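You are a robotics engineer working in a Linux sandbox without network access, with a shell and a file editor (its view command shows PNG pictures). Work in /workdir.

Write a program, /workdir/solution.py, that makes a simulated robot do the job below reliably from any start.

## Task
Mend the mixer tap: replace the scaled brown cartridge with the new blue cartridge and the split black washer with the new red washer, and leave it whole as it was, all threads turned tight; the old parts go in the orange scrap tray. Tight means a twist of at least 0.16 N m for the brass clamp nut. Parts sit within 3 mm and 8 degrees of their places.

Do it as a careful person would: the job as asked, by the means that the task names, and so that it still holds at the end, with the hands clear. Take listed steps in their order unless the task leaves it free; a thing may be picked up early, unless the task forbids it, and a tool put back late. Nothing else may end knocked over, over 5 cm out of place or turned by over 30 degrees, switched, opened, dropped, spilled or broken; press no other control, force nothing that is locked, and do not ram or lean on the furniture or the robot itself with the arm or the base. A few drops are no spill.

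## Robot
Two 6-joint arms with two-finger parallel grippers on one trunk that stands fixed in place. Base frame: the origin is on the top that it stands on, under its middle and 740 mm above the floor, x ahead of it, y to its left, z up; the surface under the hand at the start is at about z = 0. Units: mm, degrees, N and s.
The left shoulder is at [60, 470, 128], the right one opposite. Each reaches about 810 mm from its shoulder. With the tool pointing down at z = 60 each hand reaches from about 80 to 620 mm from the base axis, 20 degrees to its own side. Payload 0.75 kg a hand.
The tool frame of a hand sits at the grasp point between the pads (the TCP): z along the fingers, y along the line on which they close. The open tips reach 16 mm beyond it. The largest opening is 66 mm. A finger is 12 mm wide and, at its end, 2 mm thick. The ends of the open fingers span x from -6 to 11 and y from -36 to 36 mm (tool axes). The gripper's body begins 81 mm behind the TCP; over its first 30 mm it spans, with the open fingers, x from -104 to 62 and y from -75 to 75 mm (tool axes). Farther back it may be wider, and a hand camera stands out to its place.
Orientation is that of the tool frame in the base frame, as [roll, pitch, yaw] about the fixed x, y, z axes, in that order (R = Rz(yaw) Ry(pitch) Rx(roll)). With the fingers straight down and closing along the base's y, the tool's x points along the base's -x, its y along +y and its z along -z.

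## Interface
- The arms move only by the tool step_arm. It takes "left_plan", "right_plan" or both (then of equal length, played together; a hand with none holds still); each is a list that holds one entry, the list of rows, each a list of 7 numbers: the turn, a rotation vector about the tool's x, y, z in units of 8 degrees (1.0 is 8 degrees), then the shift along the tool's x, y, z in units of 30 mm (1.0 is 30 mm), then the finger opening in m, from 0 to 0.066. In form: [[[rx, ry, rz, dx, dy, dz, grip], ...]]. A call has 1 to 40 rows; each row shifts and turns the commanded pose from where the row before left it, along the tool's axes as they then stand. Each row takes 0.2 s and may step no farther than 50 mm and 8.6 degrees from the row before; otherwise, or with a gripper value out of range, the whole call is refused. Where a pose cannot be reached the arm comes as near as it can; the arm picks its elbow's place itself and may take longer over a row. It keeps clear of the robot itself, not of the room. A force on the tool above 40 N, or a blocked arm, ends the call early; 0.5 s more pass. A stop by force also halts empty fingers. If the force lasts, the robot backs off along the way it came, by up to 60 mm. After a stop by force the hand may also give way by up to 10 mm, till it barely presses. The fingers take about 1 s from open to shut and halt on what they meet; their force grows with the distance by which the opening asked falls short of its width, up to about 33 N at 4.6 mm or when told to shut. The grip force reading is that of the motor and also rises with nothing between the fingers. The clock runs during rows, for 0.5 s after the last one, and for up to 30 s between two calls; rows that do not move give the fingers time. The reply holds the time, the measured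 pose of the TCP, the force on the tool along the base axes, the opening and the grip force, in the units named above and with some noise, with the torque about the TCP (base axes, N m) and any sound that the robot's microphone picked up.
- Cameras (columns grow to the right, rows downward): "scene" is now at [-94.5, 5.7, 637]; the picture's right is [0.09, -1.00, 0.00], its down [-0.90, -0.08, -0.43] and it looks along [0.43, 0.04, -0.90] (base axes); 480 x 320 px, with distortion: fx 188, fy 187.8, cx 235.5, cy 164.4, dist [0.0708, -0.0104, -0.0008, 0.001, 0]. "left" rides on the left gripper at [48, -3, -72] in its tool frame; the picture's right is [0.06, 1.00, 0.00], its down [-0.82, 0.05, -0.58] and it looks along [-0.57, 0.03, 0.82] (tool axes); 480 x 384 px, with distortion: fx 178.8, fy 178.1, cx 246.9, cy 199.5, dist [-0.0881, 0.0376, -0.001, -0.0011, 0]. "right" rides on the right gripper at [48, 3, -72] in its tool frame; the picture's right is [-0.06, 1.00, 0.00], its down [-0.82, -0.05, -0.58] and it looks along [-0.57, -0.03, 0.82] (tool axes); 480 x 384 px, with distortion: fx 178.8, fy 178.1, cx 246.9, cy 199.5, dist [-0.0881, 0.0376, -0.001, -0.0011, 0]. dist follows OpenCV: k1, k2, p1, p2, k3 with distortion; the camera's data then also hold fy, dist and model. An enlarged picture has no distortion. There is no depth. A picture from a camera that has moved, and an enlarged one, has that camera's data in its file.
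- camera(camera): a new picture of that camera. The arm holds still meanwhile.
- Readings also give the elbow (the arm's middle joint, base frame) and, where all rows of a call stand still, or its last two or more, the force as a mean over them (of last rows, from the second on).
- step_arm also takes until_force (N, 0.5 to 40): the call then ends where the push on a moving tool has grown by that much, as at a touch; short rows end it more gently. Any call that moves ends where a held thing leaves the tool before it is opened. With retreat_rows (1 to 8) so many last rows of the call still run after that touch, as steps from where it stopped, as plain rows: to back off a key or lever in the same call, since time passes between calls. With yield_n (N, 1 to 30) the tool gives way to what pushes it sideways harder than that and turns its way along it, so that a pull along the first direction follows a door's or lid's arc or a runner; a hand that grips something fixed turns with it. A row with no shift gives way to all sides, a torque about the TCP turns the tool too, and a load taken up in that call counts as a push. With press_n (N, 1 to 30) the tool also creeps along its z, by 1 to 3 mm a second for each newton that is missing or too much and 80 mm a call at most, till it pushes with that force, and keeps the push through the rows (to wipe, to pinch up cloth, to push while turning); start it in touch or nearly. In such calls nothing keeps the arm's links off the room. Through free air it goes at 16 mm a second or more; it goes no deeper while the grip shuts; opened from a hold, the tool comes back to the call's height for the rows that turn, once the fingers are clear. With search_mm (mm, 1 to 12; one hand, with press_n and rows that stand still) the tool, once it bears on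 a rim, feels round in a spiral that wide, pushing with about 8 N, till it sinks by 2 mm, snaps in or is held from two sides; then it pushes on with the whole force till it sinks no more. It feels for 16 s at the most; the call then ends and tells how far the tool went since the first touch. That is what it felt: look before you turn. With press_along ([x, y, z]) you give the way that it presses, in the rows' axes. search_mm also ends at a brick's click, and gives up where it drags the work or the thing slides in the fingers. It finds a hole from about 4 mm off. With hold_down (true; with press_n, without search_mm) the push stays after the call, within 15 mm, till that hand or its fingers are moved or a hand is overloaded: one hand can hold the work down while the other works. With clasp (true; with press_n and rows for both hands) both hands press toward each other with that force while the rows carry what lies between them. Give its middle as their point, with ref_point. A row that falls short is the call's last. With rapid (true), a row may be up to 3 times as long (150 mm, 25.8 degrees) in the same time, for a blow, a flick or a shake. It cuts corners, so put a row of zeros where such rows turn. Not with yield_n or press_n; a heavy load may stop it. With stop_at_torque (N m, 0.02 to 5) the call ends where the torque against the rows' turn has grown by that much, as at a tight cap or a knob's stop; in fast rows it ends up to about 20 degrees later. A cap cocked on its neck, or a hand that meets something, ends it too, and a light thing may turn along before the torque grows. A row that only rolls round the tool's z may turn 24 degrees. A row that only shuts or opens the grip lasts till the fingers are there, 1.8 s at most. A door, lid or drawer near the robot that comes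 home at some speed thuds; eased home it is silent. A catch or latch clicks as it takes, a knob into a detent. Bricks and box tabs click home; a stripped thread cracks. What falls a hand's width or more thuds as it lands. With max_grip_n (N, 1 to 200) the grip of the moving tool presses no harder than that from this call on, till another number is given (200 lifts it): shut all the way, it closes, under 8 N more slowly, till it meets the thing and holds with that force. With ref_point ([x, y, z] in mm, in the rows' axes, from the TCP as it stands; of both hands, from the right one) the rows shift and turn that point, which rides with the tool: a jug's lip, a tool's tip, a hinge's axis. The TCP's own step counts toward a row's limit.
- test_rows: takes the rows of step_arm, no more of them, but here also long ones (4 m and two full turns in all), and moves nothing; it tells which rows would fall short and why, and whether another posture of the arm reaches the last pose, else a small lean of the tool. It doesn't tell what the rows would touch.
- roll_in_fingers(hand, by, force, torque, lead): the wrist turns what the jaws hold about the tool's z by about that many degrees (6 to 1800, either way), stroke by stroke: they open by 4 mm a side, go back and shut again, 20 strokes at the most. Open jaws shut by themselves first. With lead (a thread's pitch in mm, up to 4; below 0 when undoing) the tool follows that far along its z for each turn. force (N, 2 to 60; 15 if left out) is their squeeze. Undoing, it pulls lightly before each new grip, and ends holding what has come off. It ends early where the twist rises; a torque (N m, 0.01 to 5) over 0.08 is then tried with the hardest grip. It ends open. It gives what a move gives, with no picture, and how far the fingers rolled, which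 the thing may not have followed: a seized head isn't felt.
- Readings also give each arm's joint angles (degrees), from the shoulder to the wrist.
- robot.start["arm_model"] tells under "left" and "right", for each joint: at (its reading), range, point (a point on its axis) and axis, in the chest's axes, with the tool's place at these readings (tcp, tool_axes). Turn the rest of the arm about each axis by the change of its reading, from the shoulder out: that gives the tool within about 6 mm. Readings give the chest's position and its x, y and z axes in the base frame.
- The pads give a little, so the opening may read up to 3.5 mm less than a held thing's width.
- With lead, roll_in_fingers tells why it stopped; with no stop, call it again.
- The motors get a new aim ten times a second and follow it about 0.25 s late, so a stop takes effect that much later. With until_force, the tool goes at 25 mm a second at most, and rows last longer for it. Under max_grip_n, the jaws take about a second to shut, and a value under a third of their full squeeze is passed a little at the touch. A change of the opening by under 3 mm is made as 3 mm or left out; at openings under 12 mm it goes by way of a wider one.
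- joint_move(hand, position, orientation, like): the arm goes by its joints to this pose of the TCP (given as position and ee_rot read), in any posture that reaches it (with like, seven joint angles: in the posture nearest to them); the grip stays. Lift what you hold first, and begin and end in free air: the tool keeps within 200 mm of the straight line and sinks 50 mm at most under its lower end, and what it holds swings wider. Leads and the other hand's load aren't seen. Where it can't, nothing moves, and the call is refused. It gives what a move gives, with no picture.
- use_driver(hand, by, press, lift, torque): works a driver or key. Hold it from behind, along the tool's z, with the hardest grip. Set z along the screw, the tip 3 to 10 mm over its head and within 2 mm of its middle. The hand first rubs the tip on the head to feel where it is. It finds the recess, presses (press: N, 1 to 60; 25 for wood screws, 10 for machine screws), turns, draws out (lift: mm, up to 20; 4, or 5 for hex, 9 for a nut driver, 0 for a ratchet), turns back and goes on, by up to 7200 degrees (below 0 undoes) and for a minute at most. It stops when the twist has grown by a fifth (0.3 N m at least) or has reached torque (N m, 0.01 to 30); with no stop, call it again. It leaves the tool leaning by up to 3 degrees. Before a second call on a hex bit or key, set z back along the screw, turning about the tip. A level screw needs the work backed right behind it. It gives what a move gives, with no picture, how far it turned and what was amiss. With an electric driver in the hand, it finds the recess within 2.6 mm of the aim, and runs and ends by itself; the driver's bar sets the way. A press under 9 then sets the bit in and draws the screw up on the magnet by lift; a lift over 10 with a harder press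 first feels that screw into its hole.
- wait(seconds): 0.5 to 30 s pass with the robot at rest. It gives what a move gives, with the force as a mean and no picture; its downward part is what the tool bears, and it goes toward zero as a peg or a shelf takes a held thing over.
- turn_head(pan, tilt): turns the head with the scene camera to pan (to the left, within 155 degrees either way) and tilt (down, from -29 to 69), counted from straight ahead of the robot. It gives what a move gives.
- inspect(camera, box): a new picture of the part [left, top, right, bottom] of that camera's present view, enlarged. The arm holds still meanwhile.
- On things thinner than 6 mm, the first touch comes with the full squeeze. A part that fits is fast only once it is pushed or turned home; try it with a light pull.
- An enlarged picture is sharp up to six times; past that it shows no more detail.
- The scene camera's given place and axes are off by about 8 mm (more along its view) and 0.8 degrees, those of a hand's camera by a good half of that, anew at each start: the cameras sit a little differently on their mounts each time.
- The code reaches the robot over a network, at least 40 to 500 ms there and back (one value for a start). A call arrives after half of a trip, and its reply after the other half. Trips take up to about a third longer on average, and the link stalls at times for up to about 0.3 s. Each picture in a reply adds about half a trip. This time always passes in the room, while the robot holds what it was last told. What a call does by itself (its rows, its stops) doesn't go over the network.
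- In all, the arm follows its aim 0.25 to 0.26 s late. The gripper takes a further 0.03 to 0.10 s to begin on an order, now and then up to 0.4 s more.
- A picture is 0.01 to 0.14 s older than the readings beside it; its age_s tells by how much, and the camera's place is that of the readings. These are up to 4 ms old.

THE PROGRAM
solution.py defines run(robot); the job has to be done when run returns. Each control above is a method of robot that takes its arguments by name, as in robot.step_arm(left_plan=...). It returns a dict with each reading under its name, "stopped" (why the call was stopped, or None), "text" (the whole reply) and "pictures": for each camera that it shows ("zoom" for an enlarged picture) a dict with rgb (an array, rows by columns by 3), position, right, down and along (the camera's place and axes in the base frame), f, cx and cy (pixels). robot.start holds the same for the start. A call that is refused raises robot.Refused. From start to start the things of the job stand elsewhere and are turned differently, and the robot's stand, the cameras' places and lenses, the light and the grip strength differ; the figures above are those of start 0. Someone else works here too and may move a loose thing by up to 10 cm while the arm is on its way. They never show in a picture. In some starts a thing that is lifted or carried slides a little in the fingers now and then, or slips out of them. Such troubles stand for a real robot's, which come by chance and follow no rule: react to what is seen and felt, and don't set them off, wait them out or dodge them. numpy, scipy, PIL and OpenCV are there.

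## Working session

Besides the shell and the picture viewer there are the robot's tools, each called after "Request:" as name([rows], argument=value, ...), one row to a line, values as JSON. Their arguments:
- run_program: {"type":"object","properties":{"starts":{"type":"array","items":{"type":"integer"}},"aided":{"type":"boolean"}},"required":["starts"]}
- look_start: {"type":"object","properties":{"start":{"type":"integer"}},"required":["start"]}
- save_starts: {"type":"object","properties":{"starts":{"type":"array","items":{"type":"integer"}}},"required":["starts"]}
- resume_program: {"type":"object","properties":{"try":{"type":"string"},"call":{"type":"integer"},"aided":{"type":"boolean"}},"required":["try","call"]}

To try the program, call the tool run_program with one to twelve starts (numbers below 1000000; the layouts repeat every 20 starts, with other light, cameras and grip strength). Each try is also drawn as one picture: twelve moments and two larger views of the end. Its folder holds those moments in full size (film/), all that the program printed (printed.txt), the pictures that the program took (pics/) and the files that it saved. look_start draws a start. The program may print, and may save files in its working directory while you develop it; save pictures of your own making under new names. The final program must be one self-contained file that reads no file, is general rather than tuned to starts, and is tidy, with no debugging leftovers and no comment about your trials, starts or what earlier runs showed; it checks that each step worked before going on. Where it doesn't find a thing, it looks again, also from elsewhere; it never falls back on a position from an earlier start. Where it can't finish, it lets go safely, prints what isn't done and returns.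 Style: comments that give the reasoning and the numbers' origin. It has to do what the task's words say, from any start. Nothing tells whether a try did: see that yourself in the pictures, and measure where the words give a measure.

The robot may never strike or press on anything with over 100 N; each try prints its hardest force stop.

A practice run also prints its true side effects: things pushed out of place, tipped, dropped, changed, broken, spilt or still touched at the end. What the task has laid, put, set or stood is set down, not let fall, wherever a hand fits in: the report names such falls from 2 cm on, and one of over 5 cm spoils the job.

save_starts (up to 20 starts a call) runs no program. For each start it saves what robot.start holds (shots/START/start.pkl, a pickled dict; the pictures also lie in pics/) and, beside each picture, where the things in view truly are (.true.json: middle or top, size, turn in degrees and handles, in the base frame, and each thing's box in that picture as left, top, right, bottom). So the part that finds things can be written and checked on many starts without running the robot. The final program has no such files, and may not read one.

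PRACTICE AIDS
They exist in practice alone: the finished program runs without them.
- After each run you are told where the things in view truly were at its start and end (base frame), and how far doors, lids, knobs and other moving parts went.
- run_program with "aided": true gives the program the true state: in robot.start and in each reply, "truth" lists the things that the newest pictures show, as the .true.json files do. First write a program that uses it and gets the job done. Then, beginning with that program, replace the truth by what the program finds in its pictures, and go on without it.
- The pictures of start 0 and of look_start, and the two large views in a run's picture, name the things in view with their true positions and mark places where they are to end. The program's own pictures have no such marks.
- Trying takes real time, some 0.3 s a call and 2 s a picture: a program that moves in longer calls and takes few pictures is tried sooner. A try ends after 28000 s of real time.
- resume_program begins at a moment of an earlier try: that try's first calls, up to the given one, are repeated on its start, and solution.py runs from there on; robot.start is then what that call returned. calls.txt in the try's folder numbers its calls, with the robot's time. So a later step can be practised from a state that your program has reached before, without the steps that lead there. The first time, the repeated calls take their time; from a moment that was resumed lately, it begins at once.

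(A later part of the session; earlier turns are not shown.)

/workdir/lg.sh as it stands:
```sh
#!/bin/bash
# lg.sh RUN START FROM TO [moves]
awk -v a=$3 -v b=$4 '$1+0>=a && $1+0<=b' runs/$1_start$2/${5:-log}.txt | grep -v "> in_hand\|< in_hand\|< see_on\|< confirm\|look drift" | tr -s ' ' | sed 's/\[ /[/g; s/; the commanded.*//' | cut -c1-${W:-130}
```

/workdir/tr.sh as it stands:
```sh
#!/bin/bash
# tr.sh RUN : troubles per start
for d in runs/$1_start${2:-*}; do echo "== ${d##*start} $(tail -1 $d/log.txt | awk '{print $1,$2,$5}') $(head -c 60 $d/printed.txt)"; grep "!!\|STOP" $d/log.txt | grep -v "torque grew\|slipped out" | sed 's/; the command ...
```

Request:
run_program(starts=[212,213,214,215,216,217,218,219,220,221,222,223])

```text
start 212: the program ran to its end; ended at 644 s after 537 calls; force stops 0; side effects: none; picture: runs/049_start212/film.png
truly, at the start (base frame, mm): new blue cartridge middle [61.0, -126.0, 41.0], turned -164.0 degrees; new red washer middle [80.0, -29.0, 4.0], turned 107.0 degrees; chrome shroud middle [230.0, 0.0, 108.0], turned -90.0 degrees; mixer handle middle [199.0, 0.0, 145.0], turned -90.0 degrees; scrap tray top [162.0, 278.0, 4.0], turned -80.0 degrees; orange scrap tray middle [162.0, 278.0, 13.0], turned -80.0 degrees; leaflet middle [433.0, -40.0, 133.0], turned -99.0 degrees
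truly, at the end (base frame, mm): chrome shroud middle [230.0, 0.0, 108.0], turned -90.0 degrees; mixer handle middle [200.0, 2.0, 145.0], turned -93.0 degrees; scaled brown cartridge middle [165.0, 249.0, 45.0], turned -136.0 degrees; split black washer middle [158.0, 307.0, 8.0], turned -165.0 degrees; scrap tray top [163.0, 277.0, 4.0], turned -80.0 degrees; orange scrap tray middle [163.0, 277.0, 13.0], turned -80.0 degrees; leaflet middle [433.0, -40.0, 133.0], turned -99.0 degrees
The tap is mended, and the old parts are in the tray.

start 213: the program ran to its end; ended at 833 s after 604 calls; force stops 0; side effects: none; picture: runs/049_start213/film.png
truly, at the start (base frame, mm): new blue cartridge middle [150.0, -126.0, 41.0], turned -114.0 degrees; new red washer middle [180.0, -229.0, 4.0], turned 1.0 degrees; chrome shroud middle [280.0, -50.0, 108.0], turned -90.0 degrees; mixer handle middle [249.0, -50.0, 145.0], turned -90.0 degrees; scrap tray top [327.0, 245.0, 4.0], turned -94.0 degrees; orange scrap tray middle [327.0, 245.0, 13.0], turned -94.0 degrees; leaflet middle [554.0, -162.0, 133.0], turned -104.0 degrees
truly, at the end (base frame, mm): new blue cartridge middle [279.0, -50.0, 107.0], turned -93.0 degrees; new red washer middle [280.0, -51.0, 120.0], turned 11.0 degrees; chrome shroud middle [280.0, -50.0, 108.0], turned -90.0 degrees; mixer handle middle [250.0, -48.0, 145.0], turned -93.0 degrees; scaled brown cartridge middle [317.0, 217.0, 45.0], turned -44.0 degrees; split black washer middle [322.0, 280.0, 8.0], turned -29.0 degrees; scrap tray top [319.0, 250.0, 4.0], turned -93.0 degrees; orange scrap tray middle [319.0, 250.0, 13.0], turned -93.0 degrees; leaflet middle [554.0, -162.0, 133.0], turned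 -104.0 degrees
The tap is mended, and the old parts are in the tray.

start 214: the program ran to its end; ended at 722 s after 548 calls; force stops 0; side effects: none; picture: runs/049_start214/film.png
truly, at the start (base frame, mm): new blue cartridge middle [234.0, -266.0, 41.0], turned 173.0 degrees; new red washer middle [269.0, -368.0, 4.0], turned -87.0 degrees; chrome shroud middle [230.0, -100.0, 108.0], turned -90.0 degrees; mixer handle middle [199.0, -100.0, 145.0], turned -90.0 degrees; scrap tray top [112.0, 204.0, 4.0], turned -67.0 degrees; leaflet middle [428.0, -218.0, 133.0], turned -86.0 degrees
truly, at the end (base frame, mm): chrome shroud middle [230.0, -100.0, 108.0], turned -90.0 degrees; mixer handle middle [199.0, -100.0, 145.0], turned -90.0 degrees; scaled brown cartridge middle [126.0, 178.0, 45.0], turned -163.0 degrees; split black washer middle [106.0, 232.0, 8.0], turned -152.0 degrees; scrap tray top [114.0, 205.0, 4.0], turned -68.0 degrees; orange scrap tray middle [114.0, 205.0, 13.0], turned -68.0 degrees; leaflet middle [428.0, -218.0, 133.0], turned -86.0 degrees
The tap is mended, and the old parts are in the tray.

start 215: the program ran to its end; ended at 1026 s after 912 calls; force stops 0; side effects: none; picture: runs/049_start215/film.png
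truly, at the start (base frame, mm): new blue cartridge middle [162.0, -269.0, 41.0], turned -73.0 degrees; new red washer middle [319.0, -309.0, 4.0], turned 0.0 degrees; chrome shroud middle [330.0, -50.0, 108.0], turned -90.0 degrees; mixer handle middle [299.0, -50.0, 145.0], turned -90.0 degrees; scrap tray top [286.0, 219.0, 4.0], turned -112.0 degrees; leaflet middle [578.0, -180.0, 133.0], turned -80.0 degrees; orange scrap tray middle [286.0, 219.0, 13.0], turned -112.0 degrees
truly, at the end (base frame, mm): 
Could not fit the new washer, because the fingers did not close on the new washer.
Not done: fit the new washer, fit the nut, fit the shroud, fit the handle.

start 216: the program ran to its end; ended at 731 s after 556 calls; force stops 0; side effects: none; picture: runs/049_start216/film.png
truly, at the start (base frame, mm): new blue cartridge middle [181.0, -334.0, 41.0], turned -21.0 degrees; new red washer middle [279.0, -288.0, 4.0], turned -41.0 degrees; chrome shroud middle [330.0, -100.0, 108.0], turned -90.0 degrees; mixer handle middle [299.0, -100.0, 145.0], turned -90.0 degrees; scrap tray top [178.0, 145.0, 4.0], turned -89.0 degrees; leaflet middle [555.0, -196.0, 133.0], turned -102.0 degrees
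truly, at the end (base frame, mm): chrome shroud middle [330.0, -100.0, 108.0], turned -91.0 degrees; mixer handle middle [300.0, -99.0, 145.0], turned -91.0 degrees; scaled brown cartridge middle [174.0, 116.0, 45.0], turned 154.0 degrees; split black washer middle [171.0, 175.0, 8.0], turned -15.0 degrees; scrap tray top [169.0, 144.0, 4.0], turned -88.0 degrees; orange scrap tray middle [169.0, 144.0, 13.0], turned -88.0 degrees; leaflet middle [555.0, -196.0, 133.0], turned -102.0 degrees
The tap is mended, and the old parts are in the tray.

start 217: the program ran to its end; ended at 778 s after 634 calls; force stops 0; side effects: none; picture: runs/049_start217/film.png
truly, at the start (base frame, mm): new blue cartridge middle [154.0, -67.0, 41.0], turned -80.0 degrees; new red washer middle [170.0, -262.0, 4.0], turned 0.0 degrees; chrome shroud middle [280.0, 0.0, 108.0], turned -90.0 degrees; mixer handle middle [249.0, 0.0, 145.0], turned -90.0 degrees; scrap tray top [335.0, 186.0, 4.0], turned -126.0 degrees; orange scrap tray middle [335.0, 186.0, 13.0], turned -126.0 degrees; leaflet middle [577.0, 83.0, 133.0], turned -91.0 degrees
truly, at the end (base frame, mm): new blue cartridge middle [278.0, 0.0, 107.0], turned -92.0 degrees; new red washer middle [279.0, -1.0, 120.0], turned -4.0 degrees; chrome shroud middle [280.0, 0.0, 108.0], turned -90.0 degrees; mixer handle middle [250.0, 1.0, 145.0], turned -93.0 degrees; scaled brown cartridge middle [314.0, 160.0, 45.0], turned -82.0 degrees; split black washer middle [352.0, 211.0, 8.0], turned -45.0 degrees; scrap tray top [335.0, 186.0, 4.0], turned -126.0 degrees; orange scrap tray middle [335.0, 186.0, 13.0], turned -126.0 degrees
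The tap is mended, and the old parts are in the tray.

start 218: the program ran to its end; ended at 743 s after 595 calls; force stops 0; side effects: none; picture: runs/049_start218/film.png
truly, at the start (base frame, mm): new blue cartridge middle [320.0, -150.0, 41.0], turned 13.0 degrees; new red washer middle [440.0, 58.0, 4.0], turned -19.0 degrees; chrome shroud middle [330.0, 0.0, 108.0], turned -90.0 degrees; mixer handle middle [299.0, 0.0, 145.0], turned -90.0 degrees; scrap tray top [212.0, 212.0, 4.0], turned -98.0 degrees; orange scrap tray middle [212.0, 212.0, 13.0], turned -98.0 degrees; leaflet middle [636.0, 20.0, 133.0], turned -84.0 degrees
truly, at the end (base frame, mm): new blue cartridge middle [328.0, 0.0, 107.0], turned -91.0 degrees; new red washer middle [330.0, -1.0, 120.0], turned -24.0 degrees; chrome shroud middle [330.0, 0.0, 108.0], turned -90.0 degrees; mixer handle middle [299.0, 0.0, 145.0], turned -90.0 degrees; scaled brown cartridge middle [202.0, 183.0, 45.0], turned -46.0 degrees; split black washer middle [210.0, 244.0, 8.0], turned -13.0 degrees; scrap tray top [207.0, 214.0, 4.0], turned -96.0 degrees; orange scrap tray middle [207.0, 214.0, 13.0], turned -96.0 degrees
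The tap is mended, and the old parts are in the tray.

start 219: the program ran to its end; ended at 755 s after 569 calls; force stops 0; side effects: none; picture: runs/049_start219/film.png
truly, at the start (base frame, mm): new blue cartridge middle [264.0, -272.0, 41.0], turned 30.0 degrees; new red washer middle [133.0, -232.0, 4.0], turned -43.0 degrees; chrome shroud middle [280.0, -100.0, 108.0], turned -90.0 degrees; mixer handle middle [249.0, -100.0, 145.0], turned -90.0 degrees; scrap tray top [205.0, 215.0, 4.0], turned -111.0 degrees; leaflet middle [533.0, -76.0, 133.0], turned -71.0 degrees; orange scrap tray middle [205.0, 215.0, 13.0], turned -111.0 degrees
truly, at the end (base frame, mm): chrome shroud middle [280.0, -100.0, 108.0], turned -89.0 degrees; mixer handle middle [249.0, -100.0, 145.0], turned -90.0 degrees; scaled brown cartridge middle [184.0, 184.0, 45.0], turned -42.0 degrees; split black washer middle [210.0, 243.0, 8.0], turned 15.0 degrees; orange scrap tray middle [196.0, 212.0, 13.0], turned -111.0 degrees
The tap is mended, and the old parts are in the tray.

start 220: the program ran to its end; ended at 636 s after 474 calls; force stops 0; side effects: none; picture: runs/049_start220/film.png
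truly, at the start (base frame, mm): new blue cartridge middle [202.0, -143.0, 41.0], turned 46.0 degrees; new red washer middle [108.0, -177.0, 4.0], turned 168.0 degrees; chrome shroud middle [230.0, 0.0, 108.0], turned -90.0 degrees; mixer handle middle [199.0, 0.0, 145.0], turned -90.0 degrees; scrap tray top [151.0, 247.0, 4.0], turned -124.0 degrees; orange scrap tray middle [151.0, 247.0, 13.0], turned -124.0 degrees; leaflet middle [530.0, -131.0, 133.0], turned -79.0 degrees
truly, at the end (base frame, mm): new blue cartridge middle [229.0, 0.0, 107.0], turned -90.0 degrees; chrome shroud middle [230.0, 0.0, 108.0], turned -90.0 degrees; mixer handle middle [199.0, 0.0, 145.0], turned -90.0 degrees; scaled brown cartridge middle [130.0, 221.0, 45.0], turned -63.0 degrees; split black washer middle [168.0, 271.0, 8.0], turned -45.0 degrees; scrap tray top [152.0, 247.0, 4.0], turned -124.0 degrees; orange scrap tray middle [152.0, 247.0, 13.0], turned -124.0 degrees; leaflet middle [530.0, -131.0, 133.0], turned -79.0 degrees
The tap is mended, and the old parts are in the tray.

start 221: the program ran to its end; ended at 856 s after 625 calls; force stops 0; side effects: none; picture: runs/049_start221/film.png
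truly, at the start (base frame, mm): new blue cartridge middle [91.0, -143.0, 41.0], turned 93.0 degrees; new red washer middle [246.0, -264.0, 4.0], turned 54.0 degrees; chrome shroud middle [330.0, -100.0, 108.0], turned -90.0 degrees; mixer handle middle [299.0, -100.0, 145.0], turned -90.0 degrees; scrap tray top [215.0, 119.0, 4.0], turned -61.0 degrees; orange scrap tray middle [215.0, 119.0, 13.0], turned -61.0 degrees; leaflet middle [545.0, -69.0, 133.0], turned -99.0 degrees
truly, at the end (base frame, mm): new red washer middle [330.0, -101.0, 120.0], turned 55.0 degrees; chrome shroud middle [330.0, -100.0, 108.0], turned -90.0 degrees; mixer handle middle [299.0, -99.0, 145.0], turned -91.0 degrees; scaled brown cartridge middle [227.0, 92.0, 45.0], turned -103.0 degrees; split black washer middle [201.0, 145.0, 8.0], turned -90.0 degrees; scrap tray top [215.0, 119.0, 4.0], turned -61.0 degrees; orange scrap tray middle [215.0, 119.0, 13.0], turned -61.0 degrees
The tap is mended, and the old parts are in the tray.

start 222: the program ran to its end; ended at 961 s after 554 calls; force stops 0; side effects: none; picture: runs/049_start222/film.png
truly, at the start (base frame, mm): new blue cartridge middle [154.0, -116.0, 41.0], turned -81.0 degrees; new red washer middle [224.0, -211.0, 4.0], turned 60.0 degrees; chrome shroud middle [280.0, -50.0, 108.0], turned -90.0 degrees; mixer handle middle [249.0, -50.0, 145.0], turned -90.0 degrees; scrap tray top [185.0, 256.0, 4.0], turned -96.0 degrees; leaflet middle [491.0, 2.0, 133.0], turned -94.0 degrees; orange scrap tray middle [185.0, 256.0, 13.0], turned -96.0 degrees
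truly, at the end (base frame, mm): new blue cartridge middle [278.0, -50.0, 107.0], turned -91.0 degrees; new red washer middle [279.0, -51.0, 120.0], turned 72.0 degrees; chrome shroud middle [280.0, -50.0, 108.0], turned -90.0 degrees; mixer handle middle [250.0, -49.0, 145.0], turned -92.0 degrees; scaled brown cartridge middle [184.0, 214.0, 45.0], turned -38.0 degrees; split black washer middle [192.0, 277.0, 8.0], turned -45.0 degrees; scrap tray top [194.0, 247.0, 4.0], turned -96.0 degrees; orange scrap tray middle [194.0, 247.0, 13.0], turned -96.0 degrees
The tap is mended, and the old parts are in the tray.

start 223: the program ran to its end; ended at 737 s after 583 calls; force stops 0; side effects: none; picture: runs/049_start223/film.png
truly, at the start (base frame, mm): new blue cartridge middle [299.0, -272.0, 41.0], turned -156.0 degrees; new red washer middle [184.0, -147.0, 4.0], turned 82.0 degrees; chrome shroud middle [330.0, -50.0, 108.0], turned -90.0 degrees; mixer handle middle [299.0, -50.0, 145.0], turned -90.0 degrees; scrap tray top [185.0, 193.0, 4.0], turned -94.0 degrees; orange scrap tray middle [185.0, 193.0, 13.0], turned -94.0 degrees; leaflet middle [622.0, -69.0, 133.0], turned -78.0 degrees
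truly, at the end (base frame, mm): new blue cartridge middle [328.0, -50.0, 107.0], turned -91.0 degrees; new red washer middle [330.0, -51.0, 120.0], turned 83.0 degrees; chrome shroud middle [330.0, -50.0, 108.0], turned -90.0 degrees; mixer handle middle [299.0, -50.0, 145.0], turned -91.0 degrees; scaled brown cartridge middle [181.0, 162.0, 45.0], turned -25.0 degrees; split black washer middle [187.0, 225.0, 8.0], turned -16.0 degrees; scrap tray top [185.0, 193.0, 4.0], turned -94.0 degrees; orange scrap tray middle [185.0, 193.0, 13.0], turned -94.0 degrees
The tap is mended, and the old parts are in the tray.
```

```bash
cd /workdir && W=130 ./tr.sh 049; grep -n "fit_washer" runs/049_start215/log.txt | head -3
```

```text
== 212 537 644 498 The tap is mended, and the old parts are in the tray.
== 213 604 833 647 The tap is mended, and the old parts are in the tray.
== 214 548 722 556 The tap is mended, and the old parts are in the tray.
== 215 912 1026 829 Could not fit the new washer, because the fingers did not cl
368 STOP the held thing left the tool
564 !! pick the new washer has gone from under the hand
658 !! pick the new washer has gone from under the hand
779 !! pick the new washer has gone from under the hand
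909 !! pick the fingers did not close on the new washer
== 216 556 731 562 The tap is mended, and the old parts are in the tray.
== 217 634 778 600 The tap is mended, and the old parts are in the tray.
307 !! locate the new cartridge is not in sight
584 STOP the held thing left the tool
== 218 595 743 567 The tap is mended, and the old parts are in the tray.
== 219 569 755 583 The tap is mended, and the old parts are in the tray.
== 220 474 636 481 The tap is mended, and the old parts are in the tray.
== 221 625 856 683 The tap is mended, and the old parts are in the tray.
384 STOP the held thing left the tool
399 !! pick the nut has gone from under the hand
427 STOP the held thing left the tool
== 222 554 960 719 The tap is mended, and the old parts are in the tray.
== 223 583 737 562 The tap is mended, and the old parts are in the tray.
277: 348   432  > fit_washer new washer
301: 369   457   !! fit_washer Trouble the new washer slipped out of the fingers
303: 371   459  > fit_washer new washer
```

View /workdir/runs/049_start215/film.png

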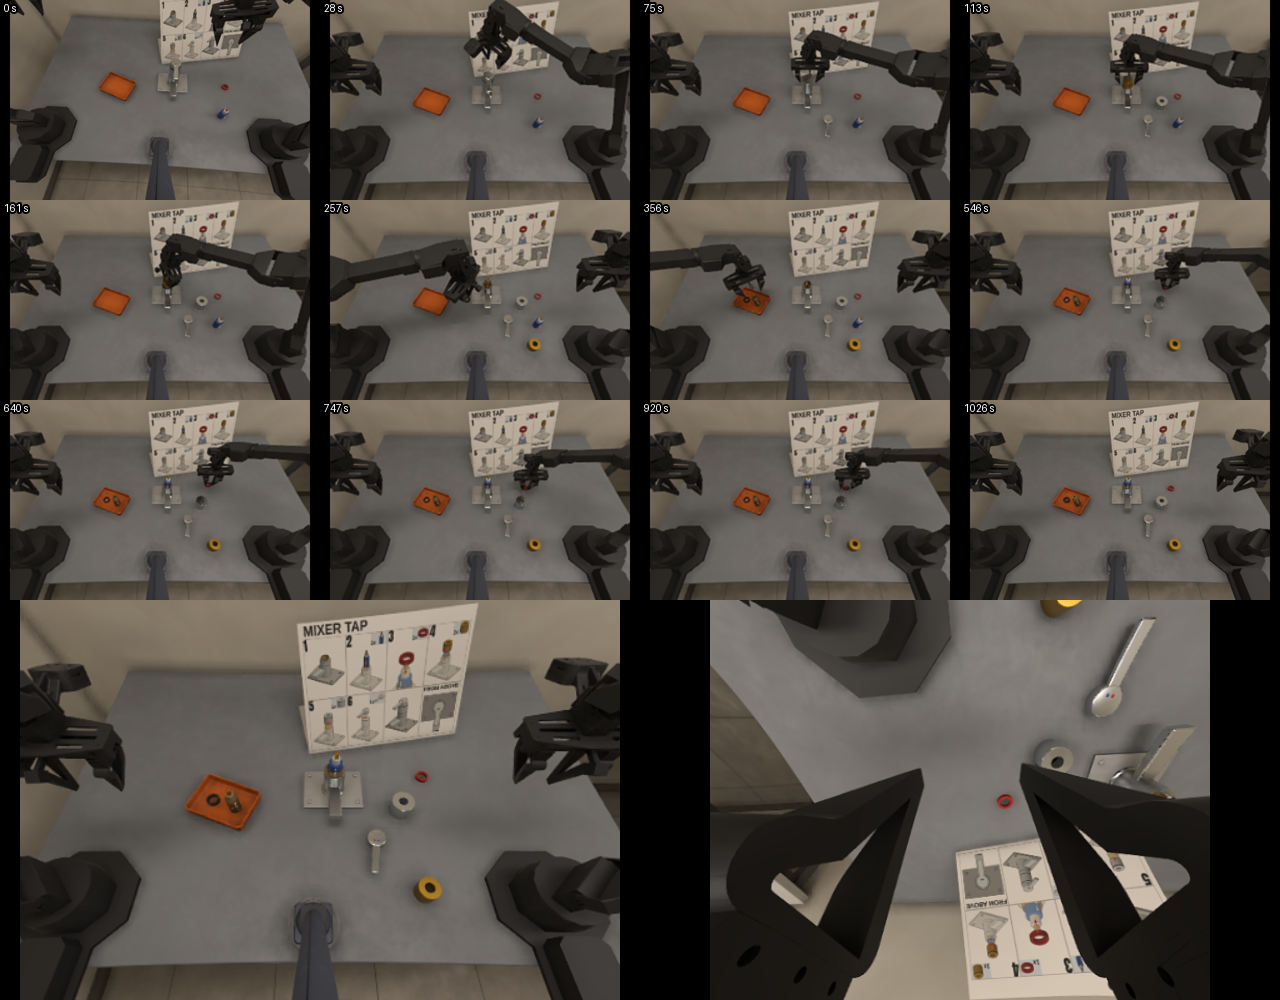

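```bash
cd /workdir && W=150 ./lg.sh 049 215 348 566 | grep -v "push 0\|> locate\|< locate\|> confirm" | cut -c1-135 | head -120
```

```text
 348 432 fit#53 s0.83 P[323.8 -44.7 68.3] y179 t0.5 m0.81 d [-0.5 -0.5 -0.4] rot [0.4 -0.0 -1.2]
 348 432 > fit_washer new washer
 348 432 > park new washer
 348 432 > take_off r new washer
 348 432 < take_off False
 348 432 > fetch r new washer
 351 436 fit#54 s1.00 P[315.0 -303.1 1.2] y-180 t0.1 m1.00 d [1.5 -6.0 1.2] rot [-0.0 -0.1 0.0]
 351 436 > pick r new washer
 355 440 fit#55 s1.00 P[316.7 -305.3 1.4] y-180 t0.2 m0.98 d [1.7 -2.2 0.1] rot [0.0 -0.2 0.0]
 362 445 fit#56 s0.99 P[317.2 -305.6 1.4] y-180 t0.3 m0.94 d [0.5 -0.3 0.0] rot [0.1 -0.3 -0.0]
 363 448 shut r 27.5 at [320.1 -305.7 21.1] yaw -0
 364 448 fit#57 s0.98 P[316.5 -305.8 1.8] y-0 t0.2 m0.78 d [-0.2 -0.1 0.4] rot [-0.0 0.2 0.0]
 365 450 > slide_on new washer P[323.7 -45.3 118.3] y179 t0.0 m0.81 32 ((19 0))
 366 450 fit#58 s0.78 P[315.8 -305.6 35.8] y-0 t2.7 m0.85 d [-1.0 -0.1 1.9] rot [-0.2 3.1 -0.0]
 368 455 STOP stopped in row 5 (right hand): the held thing left the tool
 368 455 HEARD heard: thud
 369 457 !! slide_on Trouble the new washer slipped out of the fingers
 369 457 !! fit_washer Trouble the new washer slipped out of the fingers
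 369 457 > free_hands
 371 459 > fit_washer new washer
 371 459 > park new washer
 371 459 > take_off r new washer
 371 459 < take_off False
 374 462 fit#59 s0.08 P[342.6 -146.7 16.0] y10 t90.0 m0.00 d [0.0 0.0 0.0] rot [0.0 0.0 0.0]
 374 462 fit#60 s0.10 P[280.4 -190.6 16.0] y40 t90.0 m0.00 d [0.0 0.0 0.0] rot [0.0 0.0 0.0]
 374 462 fit#61 s0.10 P[280.9 -191.1 16.0] y50 t90.0 m0.00 d [0.0 0.0 0.0] rot [0.0 0.0 0.0]
 374 462 fit#62 s0.11 P[347.7 -188.2 16.0] y80 t90.0 m0.00 d [0.0 0.0 0.0] rot [0.0 0.0 0.0]
 374 462 fit#63 s0.08 P[344.7 -151.4 16.0] y120 t90.0 m0.00 d [0.0 0.0 0.0] rot [0.0 0.0 0.0]
 374 462 fit#64 s0.08 P[348.4 -170.3 16.0] y160 t90.0 m0.00 d [0.0 0.0 0.0] rot [0.0 0.0 0.0]
 374 462 fit#65 s0.08 P[350.4 -145.3 16.0] y-170 t90.0 m0.00 d [0.0 0.0 0.0] rot [0.0 0.0 0.0]
 374 462 fit#66 s0.10 P[290.4 -191.2 16.0] y-140 t90.0 m0.00 d [0.0 0.0 0.0] rot [0.0 0.0 0.0]
 374 462 fit#67 s0.09 P[347.9 -153.7 16.0] y-110 t90.0 m0.00 d [0.0 0.0 0.0] rot [0.0 0.0 0.0]
 374 462 fit#68 s0.10 P[351.0 -155.5 16.0] y-100 t90.0 m0.00 d [0.0 0.0 0.0] rot [0.0 0.0 0.0]
 374 462 fit#69 s0.09 P[340.7 -144.5 16.0] y-60 t90.0 m0.00 d [0.0 0.0 0.0] rot [0.0 0.0 0.0]
 374 462 fit#70 s0.09 P[340.8 -167.6 16.0] y-20 t90.0 m0.00 d [0.0 0.0 0.0] rot [0.0 0.0 0.0]
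 375 462 fit#71 s0.05 P[300.9 -157.0 0.0] y0 t0.0 m0.00 d [-1.4 -1.1 0.0] rot [0.0 0.0 0.0]
 376 462 fit#72 s0.05 P[343.1 -149.6 16.0] y10 t90.0 m0.00 d [0.6 -2.9 0.0] rot [0.0 0.0 0.0]
 376 462 fit#73 s0.00 P[343.1 -149.6 16.0] y10 t90.0 m0.00 d [0.0 0.0 0.0] rot [0.0 0.0 0.0]
 380 466 fit#74 s0.45 P[322.7 -248.8 15.8] y-24 t90.0 m0.28 d [-0.1 1.1 -0.2] rot [0.0 0.0 -14.5]
 380 466 fit#75 s0.37 P[323.9 -236.6 15.9] y19 t90.0 m0.14 d [-1.0 2.0 -0.1] rot [0.0 0.0 -0.8]
 380 466 fit#76 s0.37 P[326.7 -269.8 16.1] y56 t90.0 m0.19 d [0.0 -0.4 0.1] rot [-0.0 0.0 -4.1]
 380 466 fit#77 s0.40 P[323.7 -249.4 15.9] y101 t90.0 m0.10 d [-1.8 -0.5 -0.1] rot [-0.0 0.0 0.6]
 380 466 fit#78 s0.85 P[329.7 -253.4 15.9] y143 t89.7 m0.57 d [0.4 0.3 -0.1] rot [0.2 0.2 12.6]
 380 466 fit#79 s0.91 P[329.7 -253.4 15.9] y143 t89.7 m0.57 d [-0.1 -2.0 -0.1] rot [0.2 0.3 2.7]
 380 466 fit#80 s0.45 P[329.8 -252.0 15.7] y156 t90.0 m0.27 d [-0.9 -0.7 -0.3] rot [0.0 0.0 -13.8]
 380 466 fit#81 s0.38 P[331.2 -234.1 15.9] y-161 t90.0 m0.13 d [-1.2 1.9 -0.1] rot [0.0 -0.0 -0.8]
 380 466 fit#82 s0.35 P[311.6 -251.5 16.0] y-122 t90.0 m0.18 d [-1.9 -0.5 -0.0] rot [0.0 -0.0 -1.7]
 380 466 fit#83 s0.41 P[322.1 -241.7 15.9] y-79 t90.0 m0.10 d [-2.0 -0.7 -0.1] rot [-0.0 0.0 0.5]
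 380 466 fit#84 s0.86 P[323.5 -248.7 16.0] y-37 t90.3 m0.59 d [-0.7 -1.1 -0.0] rot [0.2 0.2 12.6]
 380 466 fit#85 s0.93 P[323.5 -248.6 15.9] y-37 t90.3 m0.57 d [-0.1 -2.5 -0.1] rot [0.2 0.3 2.7]
 381 466 fit#86 s0.16 P[318.3 -248.0 0.1] y-180 t0.0 m0.10 d [-2.2 -0.1 0.1] rot [0.0 -0.0 -0.0]
 382 466 fit#87 s0.77 P[323.4 -248.1 20.0] y-37 t90.8 m0.61 d [-0.1 0.6 4.0] rot [0.3 0.4 0.8]
 382 466 fit#88 s0.61 P[323.1 -248.0 21.4] y-37 t91.3 m0.69 d [-0.3 0.1 1.4] rot [0.3 0.4 -0.4]
 384 470 fit#89 s0.71 P[321.4 -247.7 19.6] y-38 t91.7 m0.73 d [-1.7 0.4 -1.8] rot [0.3 0.4 -0.5]
 384 470 > fetch r new washer
 386 472 fit#90 s0.91 P[323.7 -248.3 15.9] y-38 t90.3 m0.52 d [0.5 -0.6 -0.1] rot [0.2 0.2 0.0]
 387 472 fit#91 s0.16 P[337.6 -256.2 0.1] y-38 t0.0 m0.15 d [1.6 0.4 0.1] rot [0.0 0.0 -0.0]
 388 472 fit#92 s0.77 P[323.4 -248.2 19.6] y-37 t90.7 m0.51 d [-0.3 0.1 3.7] rot [0.2 0.3 0.8]
 388 472 fit#93 s0.51 P[322.4 -248.8 21.3] y-38 t91.2 m0.74 d [-1.0 -0.6 1.7] rot [0.4 0.5 -1.1]
 390 474 fit#94 s0.71 P[321.5 -247.7 19.4] y-38 t91.7 m0.71 d [-0.9 1.1 -1.9] rot [0.3 0.3 0.2]
 390 474 > pick r new washer
 394 483 fit#95 s0.81 P[332.3 -252.0 17.2] y-38 t91.1 m0.92 d [10.8 -4.3 -2.2] rot [-0.4 -0.5 -0.7]
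 399 488 fit#96 s0.75 P[331.9 -252.6 16.5] y-38 t90.8 m1.00 d [-0.4 -0.5 -0.7] rot [-0.2 -0.3 0.0]
 400 491 shut r 27.4 at [340.7 -258.0 27.1] yaw 143
 401 491 fit#97 s0.92 P[332.3 -252.0 16.1] y142 t91.3 m0.84 d [-0.3 -0.3 -1.2] rot [0.2 0.1 -0.0]
 402 492 > stand_by r (r r)
 402 492 > put r P[364.0 -250.0 16.0] y-0 t90.0 m0.00
 403 492 fit#98 s0.84 P[330.4 -252.6 46.4] y143 t95.1 m0.84 d [1.3 -1.3 1.0] rot [2.2 3.1 0.3]
 406 499 fit#99 s0.84 P[361.7 -250.2 193.6] y-0 t89.4 m0.79 d [0.3 -0.6 0.1] rot [0.0 0.6 0.0]
 423 520 fit#100 s0.86 P[372.9 -242.2 15.9] y-180 t89.6 m0.74 d [-1.2 0.5 -0.1] rot [0.0 0.4 1.1]
 424 520 fit#101 s0.15 P[362.7 -245.1 -0.2] y-1 t0.0 m0.09 d [-1.2 0.2 -0.2] rot [-0.0 -0.0 0.0]
 425 520 fit#102 s0.75 P[372.7 -242.3 17.6] y-180 t88.9 m0.73 d [-0.3 -0.1 1.7] rot [-0.0 0.7 -0.1]
 425 520 fit#103 s0.73 P[372.7 -242.1 17.5] y-180 t88.4 m0.74 d [0.0 0.2 -0.1] rot [-0.0 0.5 -0.0]
 427 522 fit#104 s0.72 P[372.1 -241.3 16.8] y180 t87.9 m0.79 d [-0.6 0.9 -0.7] rot [-0.0 0.4 -0.1]
 427 522 > pick r new washer
 431 526 fit#105 s0.82 P[374.3 -243.8 16.6] y180 t87.7 m0.72 d [2.2 -2.6 -0.2] rot [-0.0 0.3 -0.2]
 440 534 fit#106 s0.75 P[375.1 -244.2 16.6] y180 t87.7 m0.73 d [0.8 -0.3 0.1] rot [0.0 -0.1 0.0]
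 441 538 shut r 26.8 at [373.9 -243.4 28.2] yaw 0
 442 538 fit#107 s0.72 P[375.1 -243.3 17.9] y0 t88.8 m0.72 d [0.8 0.1 1.3] rot [0.1 -1.1 0.1]
 443 540 > stand_by r (r r)
 443 540 > put r P[364.0 -250.0 16.0] y-0 t90.0 m0.00
 444 540 fit#108 s0.72 P[375.6 -244.7 49.0] y-0 t90.6 m0.83 d [0.1 -0.5 1.5] rot [0.8 -1.5 0.0]
 446 542 fit#109 s0.83 P[364.5 -250.4 197.4] y-1 t90.4 m0.81 d [0.1 -0.3 1.4] rot [0.9 0.0 0.0]
 463 561 fit#110 s0.88 P[364.6 -246.2 16.0] y180 t89.7 m0.56 d [1.8 0.8 -0.0] rot [-0.0 0.3 -0.3]
 464 561 fit#111 s0.18 P[372.8 -244.4 0.1] y0 t0.0 m0.09 d [0.3 1.2 0.1] rot [0.0 0.0 0.0]
 465 561 fit#112 s0.74 P[364.4 -246.0 19.6] y-180 t89.0 m0.64 d [-0.2 0.2 3.7] rot [0.0 0.6 0.5]
 465 561 fit#113 s0.64 P[364.3 -246.6 19.9] y-180 t88.4 m0.72 d [-0.1 -0.6 0.3] rot [-0.0 0.6 -0.4]
 467 563 fit#114 s0.75 P[362.7 -245.7 18.0] y180 t88.1 m0.76 d [-1.7 0.9 -1.9] rot [-0.0 0.3 -0.0]
 467 563 > pick r new washer
 471 567 fit#115 s0.83 P[365.7 -248.0 16.9] y180 t87.8 m0.74 d [3.1 -2.3 -1.0] rot [-0.0 0.3 -0.2]
 475 571 fit#116 s0.79 P[366.5 -248.1 16.3] y180 t87.8 m0.79 d [0.8 -0.1 -0.6] rot [0.0 -0.0 0.0]
 476 574 shut r 27.4 at [362.3 -246.4 26.9] yaw 0
 477 574 fit#117 s0.74 P[365.6 -246.7 17.6] y1 t88.8 m0.75 d [-0.1 -0.2 0.7] rot [0.0 -1.0 0.1]
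 478 576 > stand_by r (r r)
 478 576 > put r P[364.0 -250.0 16.0] y-0 t90.0 m0.00
 479 576 fit#118 s0.75 P[361.6 -245.3 51.4] y0 t90.4 m0.82 d [-0.4 -0.2 1.9] rot [1.2 -1.4 0.1]
 481 578 fit#119 s0.82 P[365.4 -250.6 193.9] y-0 t90.3 m0.82 d [0.1 -0.5 1.0] rot [1.2 0.0 -0.0]
 493 593 fit#120 s0.88 P[364.3 -248.6 15.9] y-180 t89.7 m0.62 d [1.3 0.9 -0.1] rot [0.0 0.3 0.8]
 494 593 fit#121 s0.18 P[372.3 -249.4 0.4] y-0 t0.0 m0.12 d [-0.1 0.1 0.4] rot [-0.0 0.0 -0.0]
 495 593 fit#122 s0.75 P[364.1 -248.4 18.0] y-180 t88.9 m0.70 d [-0.2 0.2 2.1] rot [-0.0 0.8 -0.1]
 495 593 fit#123 s0.70 P[364.0 -248.1 18.4] y-180 t88.3 m0.72 d [-0.1 0.2 0.4] rot [-0.0 0.6 0.1]
 497 595 fit#124 s0.73 P[362.9 -247.4 17.1] y-180 t88.0 m0.75 d [-1.0 0.7 -1.3] rot [-0.0 0.3 0.0]
 497 595 > pick r new washer
 501 599 fit#125 s0.82 P[365.5 -249.8 16.8] y180 t87.7 m0.75 d [2.6 -2.4 -0.4] rot [0.0 0.3 -0.3]
 505 602 fit#126 s0.78 P[366.3 -250.3 16.2] y180 t87.8 m0.76 d [0.8 -0.5 -0.6] rot [0.0 -0.1 0.0]
 506 606 shut r 26.8 at [365.3 -249.7 27.3] yaw 0
 507 606 fit#127 s0.75 P[365.9 -249.6 17.3] y0 t88.8 m0.73 d [0.3 0.1 0.5] rot [0.0 -1.1 0.0]
 508 607 > stand_by r (r r)
 508 607 > put r P[364.0 -250.0 16.0] y-0 t90.0 m0.00
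 509 607 fit#128 s0.73 P[365.2 -249.0 50.8] y0 t90.6 m0.83 d [-0.4 -0.2 2.2] rot [0.6 -1.8 0.0]
 511 610 fit#129 s0.83 P[360.9 -251.1 197.4] y-0 t90.5 m0.84 d [-0.5 -0.2 0.5] rot [0.6 0.0 -0.0]
 524 624 fit#130 s0.87 P[362.0 -250.3 15.8] y180 t89.6 m0.62 d [-1.1 1.6 -0.2] rot [0.0 0.4 -0.0]
 525 624 fit#131 s0.16 P[350.9 -254.4 -0.1] y-0 t0.0 m0.07 d [-2.0 -2.7 -0.1] rot [-0.0 0.0 -0.0]
 526 624 fit#132 s0.73 P[361.7 -250.6 18.0] y180 t88.8 m0.64 d [-0.2 -0.3 2.1] rot [0.0 0.8 -0.1]
 526 624 fit#133 s0.64 P[361.7 -250.3 18.4] y180 t88.3 m0.74 d [-0.1 0.3 0.4] rot [0.0 0.6 0.1]
 528 626 fit#134 s0.76 P[360.5 -249.8 17.4] y180 t87.9 m0.77 d [-1.2 0.5 -1.0] rot [0.0 0.3 -0.0]
 528 626 > pick r new washer
 533 631 fit#135 s0.85 P[363.1 -252.2 16.7] y179 t87.7 m0.74 d [2.7 -2.4 -0.7] rot [0.0 0.2 -0.3]
 538 636 fit#136 s0.76 P[363.6 -252.4 16.8] y179 t87.7 m0.77 d [0.4 -0.2 0.1] rot [0.0 0.1 0.0]
 539 639 shut r 27.7 at [362.7 -252.1 29.0] yaw 0
```

```bash
cd /workdir && for r in "558 566" "652 659" "900 910"; do set -- $r; W=140 ./lg.sh 049 215 $1 $2 | grep -v "push 0\|> locate\|< locate\|> confirm" | tail -9; echo; done; W=140 ./lg.sh 049 217 262 310 | grep -v "push 0\|> locate\|< locate\|> confirm" | awk '!/t90.0/' | head -40
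```

```text
 564 664 fit#145 s0.12 P[355.6 -260.5 14.7] y179 t88.2 m0.20 d [-5.8 -11.1 -3.7] rot [0.0 -0.1 -0.4]
 564 664 !! pick Trouble the new washer has gone from under the hand
 564 664 !! fetch Trouble the new washer has gone from under the hand
 564 664 !! fit_washer Trouble the new washer has gone from under the hand
 564 664 > free_hands
 566 669 > fit_washer new washer
 566 669 > park new washer
 566 669 > take_off r new washer
 566 669 < take_off False

 652 753 fit#173 s0.75 P[360.6 -248.2 19.8] y180 t89.0 m0.68 d [-0.5 -0.6 3.9] rot [-0.0 0.7 0.0]
 652 753 fit#174 s0.68 P[360.5 -248.0 20.3] y180 t88.4 m0.79 d [-0.1 0.2 0.5] rot [-0.0 0.6 0.1]
 654 755 fit#175 s0.78 P[359.2 -246.9 18.4] y-180 t88.0 m0.74 d [-1.3 1.1 -1.9] rot [0.0 0.3 0.1]
 654 755 > pick r new washer
 658 760 fit#176 s0.14 P[364.0 -238.9 19.0] y-180 t88.0 m0.07 d [4.8 8.0 0.6] rot [0.0 0.0 0.0]
 658 760 !! pick Trouble the new washer has gone from under the hand
 658 760 !! fetch Trouble the new washer has gone from under the hand
 658 760 !! fit_washer Trouble the new washer has gone from under the hand
 658 760 > free_hands

 903 1010 fit#258 s0.26 P[352.2 -251.5 11.8] y128 t88.4 m0.46 d [-7.8 -2.2 -7.5] rot [-0.0 -0.0 -6.8]
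 907 1014 fit#259 s0.20 P[355.2 -257.9 6.5] y128 t88.3 m0.84 d [3.1 -6.4 -5.3] rot [0.1 0.1 0.0]
 908 1017 shut r 18.2 at [345.6 -244.0 20.7] yaw -40
 909 1019 !! pick Trouble the fingers did not close on the new washer
 909 1019 !! fetch Trouble the fingers did not close on the new washer
 909 1019 !! fit_washer Trouble the fingers did not close on the new washer
 909 1019 > free_hands

 262 343 fit#64 s1.00 P[161.3 -55.5 -0.3] y-170 t0.0 m1.00 d [0.1 -0.2 0.1] rot [0.0 0.0 -1.5]
 262 343 > front_of_cartridge P[161.2 -55.4 -0.4] y-170 t0.0 m0.81
 265 351 fit#65 s0.27 P[146.8 -63.6 1.2] y-170 t0.3 m0.82 d [-14.4 -8.2 1.6] rot [0.2 0.3 0.0]
 265 351 fit#66 s0.94 P[147.3 -63.7 1.2] y-169 t0.0 m1.00 d [-0.1 -0.0 0.0] rot [-0.0 -0.0 0.1]
 265 351 search#67 P[146.7 -64.1 1.2] y-169 t0.0 m0.32
 268 357 fit#68 s0.51 P[149.6 -63.8 1.5] y-170 t0.5 m0.89 d [-11.7 -8.5 1.9] rot [0.4 0.2 -0.0]
 268 357 fit#69 s0.95 P[150.0 -64.5 1.6] y-170 t0.0 m1.00 d [-0.1 -0.0 0.1] rot [0.0 -0.0 -0.4]
 268 357 search#70 P[149.0 -64.8 1.5] y10 t0.0 m0.09
 270 361 fit#71 s0.41 P[150.5 -62.2 0.8] y-170 t0.4 m0.30 d [-10.7 -6.8 1.2] rot [-0.3 -0.3 0.0]
 284 369 fit#84 s0.83 P[161.4 -55.3 -0.2] y-180 t0.2 m0.83 d [-0.7 0.1 -0.2] rot [0.2 0.0 0.0]
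 285 369 fit#85 s0.23 P[166.0 0.5 14.0] y-82 t89.9 m0.18 d [6.8 2.0 -1.2] rot [-0.1 -0.0 -2.1]
 285 369 fit#86 s0.18 P[166.1 0.5 14.3] y-81 t89.7 m0.20 d [0.1 -0.1 0.3] rot [-0.2 -0.0 0.5]
 285 369 fit#87 s0.98 P[161.2 -55.6 -0.0] y-170 t0.0 m1.00 d [0.2 -0.1 0.1] rot [0.0 0.0 -1.9]
 285 369 > front_of_cartridge P[161.4 -55.4 -0.2] y-170 t0.0 m0.83
 288 377 fit#88 s0.25 P[147.3 -58.4 0.8] y-170 t0.1 m0.22 d [-14.0 -3.0 0.9] rot [0.1 -0.0 -0.0]
 293 383 fit#101 s0.64 P[316.5 168.2 4.2] y0 t0.4 m0.77 d [-0.9 -1.1 4.2] rot [-0.1 0.4 0.0]
 297 387 fit#112 s0.38 P[331.5 175.6 15.5] y-127 t89.9 m0.29 d [-2.0 -1.2 0.5] rot [-0.0 0.0 3.4]
 298 387 fit#116 s0.57 P[316.1 168.8 3.9] y0 t0.4 m0.75 d [-1.8 -0.3 3.9] rot [0.1 0.4 0.0]
 299 387 fit#117 s0.23 P[327.8 172.2 16.2] y-127 t89.7 m0.18 d [-3.7 -3.5 0.8] rot [-0.2 0.2 -0.0]
 299 387 fit#118 s0.18 P[327.8 172.3 16.2] y-127 t89.3 m0.27 d [-0.0 0.1 -0.0] rot [-0.3 0.3 0.1]
 302 390 fit#131 s0.55 P[350.8 217.0 -3.6] y-0 t0.4 m0.38 d [2.1 1.0 -3.6] rot [0.1 -0.3 -0.0]
 305 393 fit#136 s0.54 P[341.5 206.4 13.9] y51 t89.9 m0.23 d [0.6 -0.8 -1.1] rot [0.0 -0.0 0.8]
 306 393 fit#146 s0.33 P[346.5 218.5 -7.7] y-0 t0.1 m0.16 d [3.9 -0.6 -7.7] rot [0.0 -0.1 -0.0]
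 307 393 fit#148 s0.25 P[327.6 263.7 14.7] y-36 t90.1 m0.29 d [0.1 0.0 -0.2] rot [0.0 0.0 -0.0]
 307 393 !! locate Trouble the new cartridge is not in sight
 307 393 !! fetch Trouble the new cartridge is not in sight
 307 393 !! fit_cartridge Trouble the new cartridge is not in sight
 307 393 > free_hands
 309 397 > fit_cartridge new cartridge
 309 397 > park new cartridge
 309 397 > take_off r new cartridge
 309 397 > seek_on_tap r new cartridge
```

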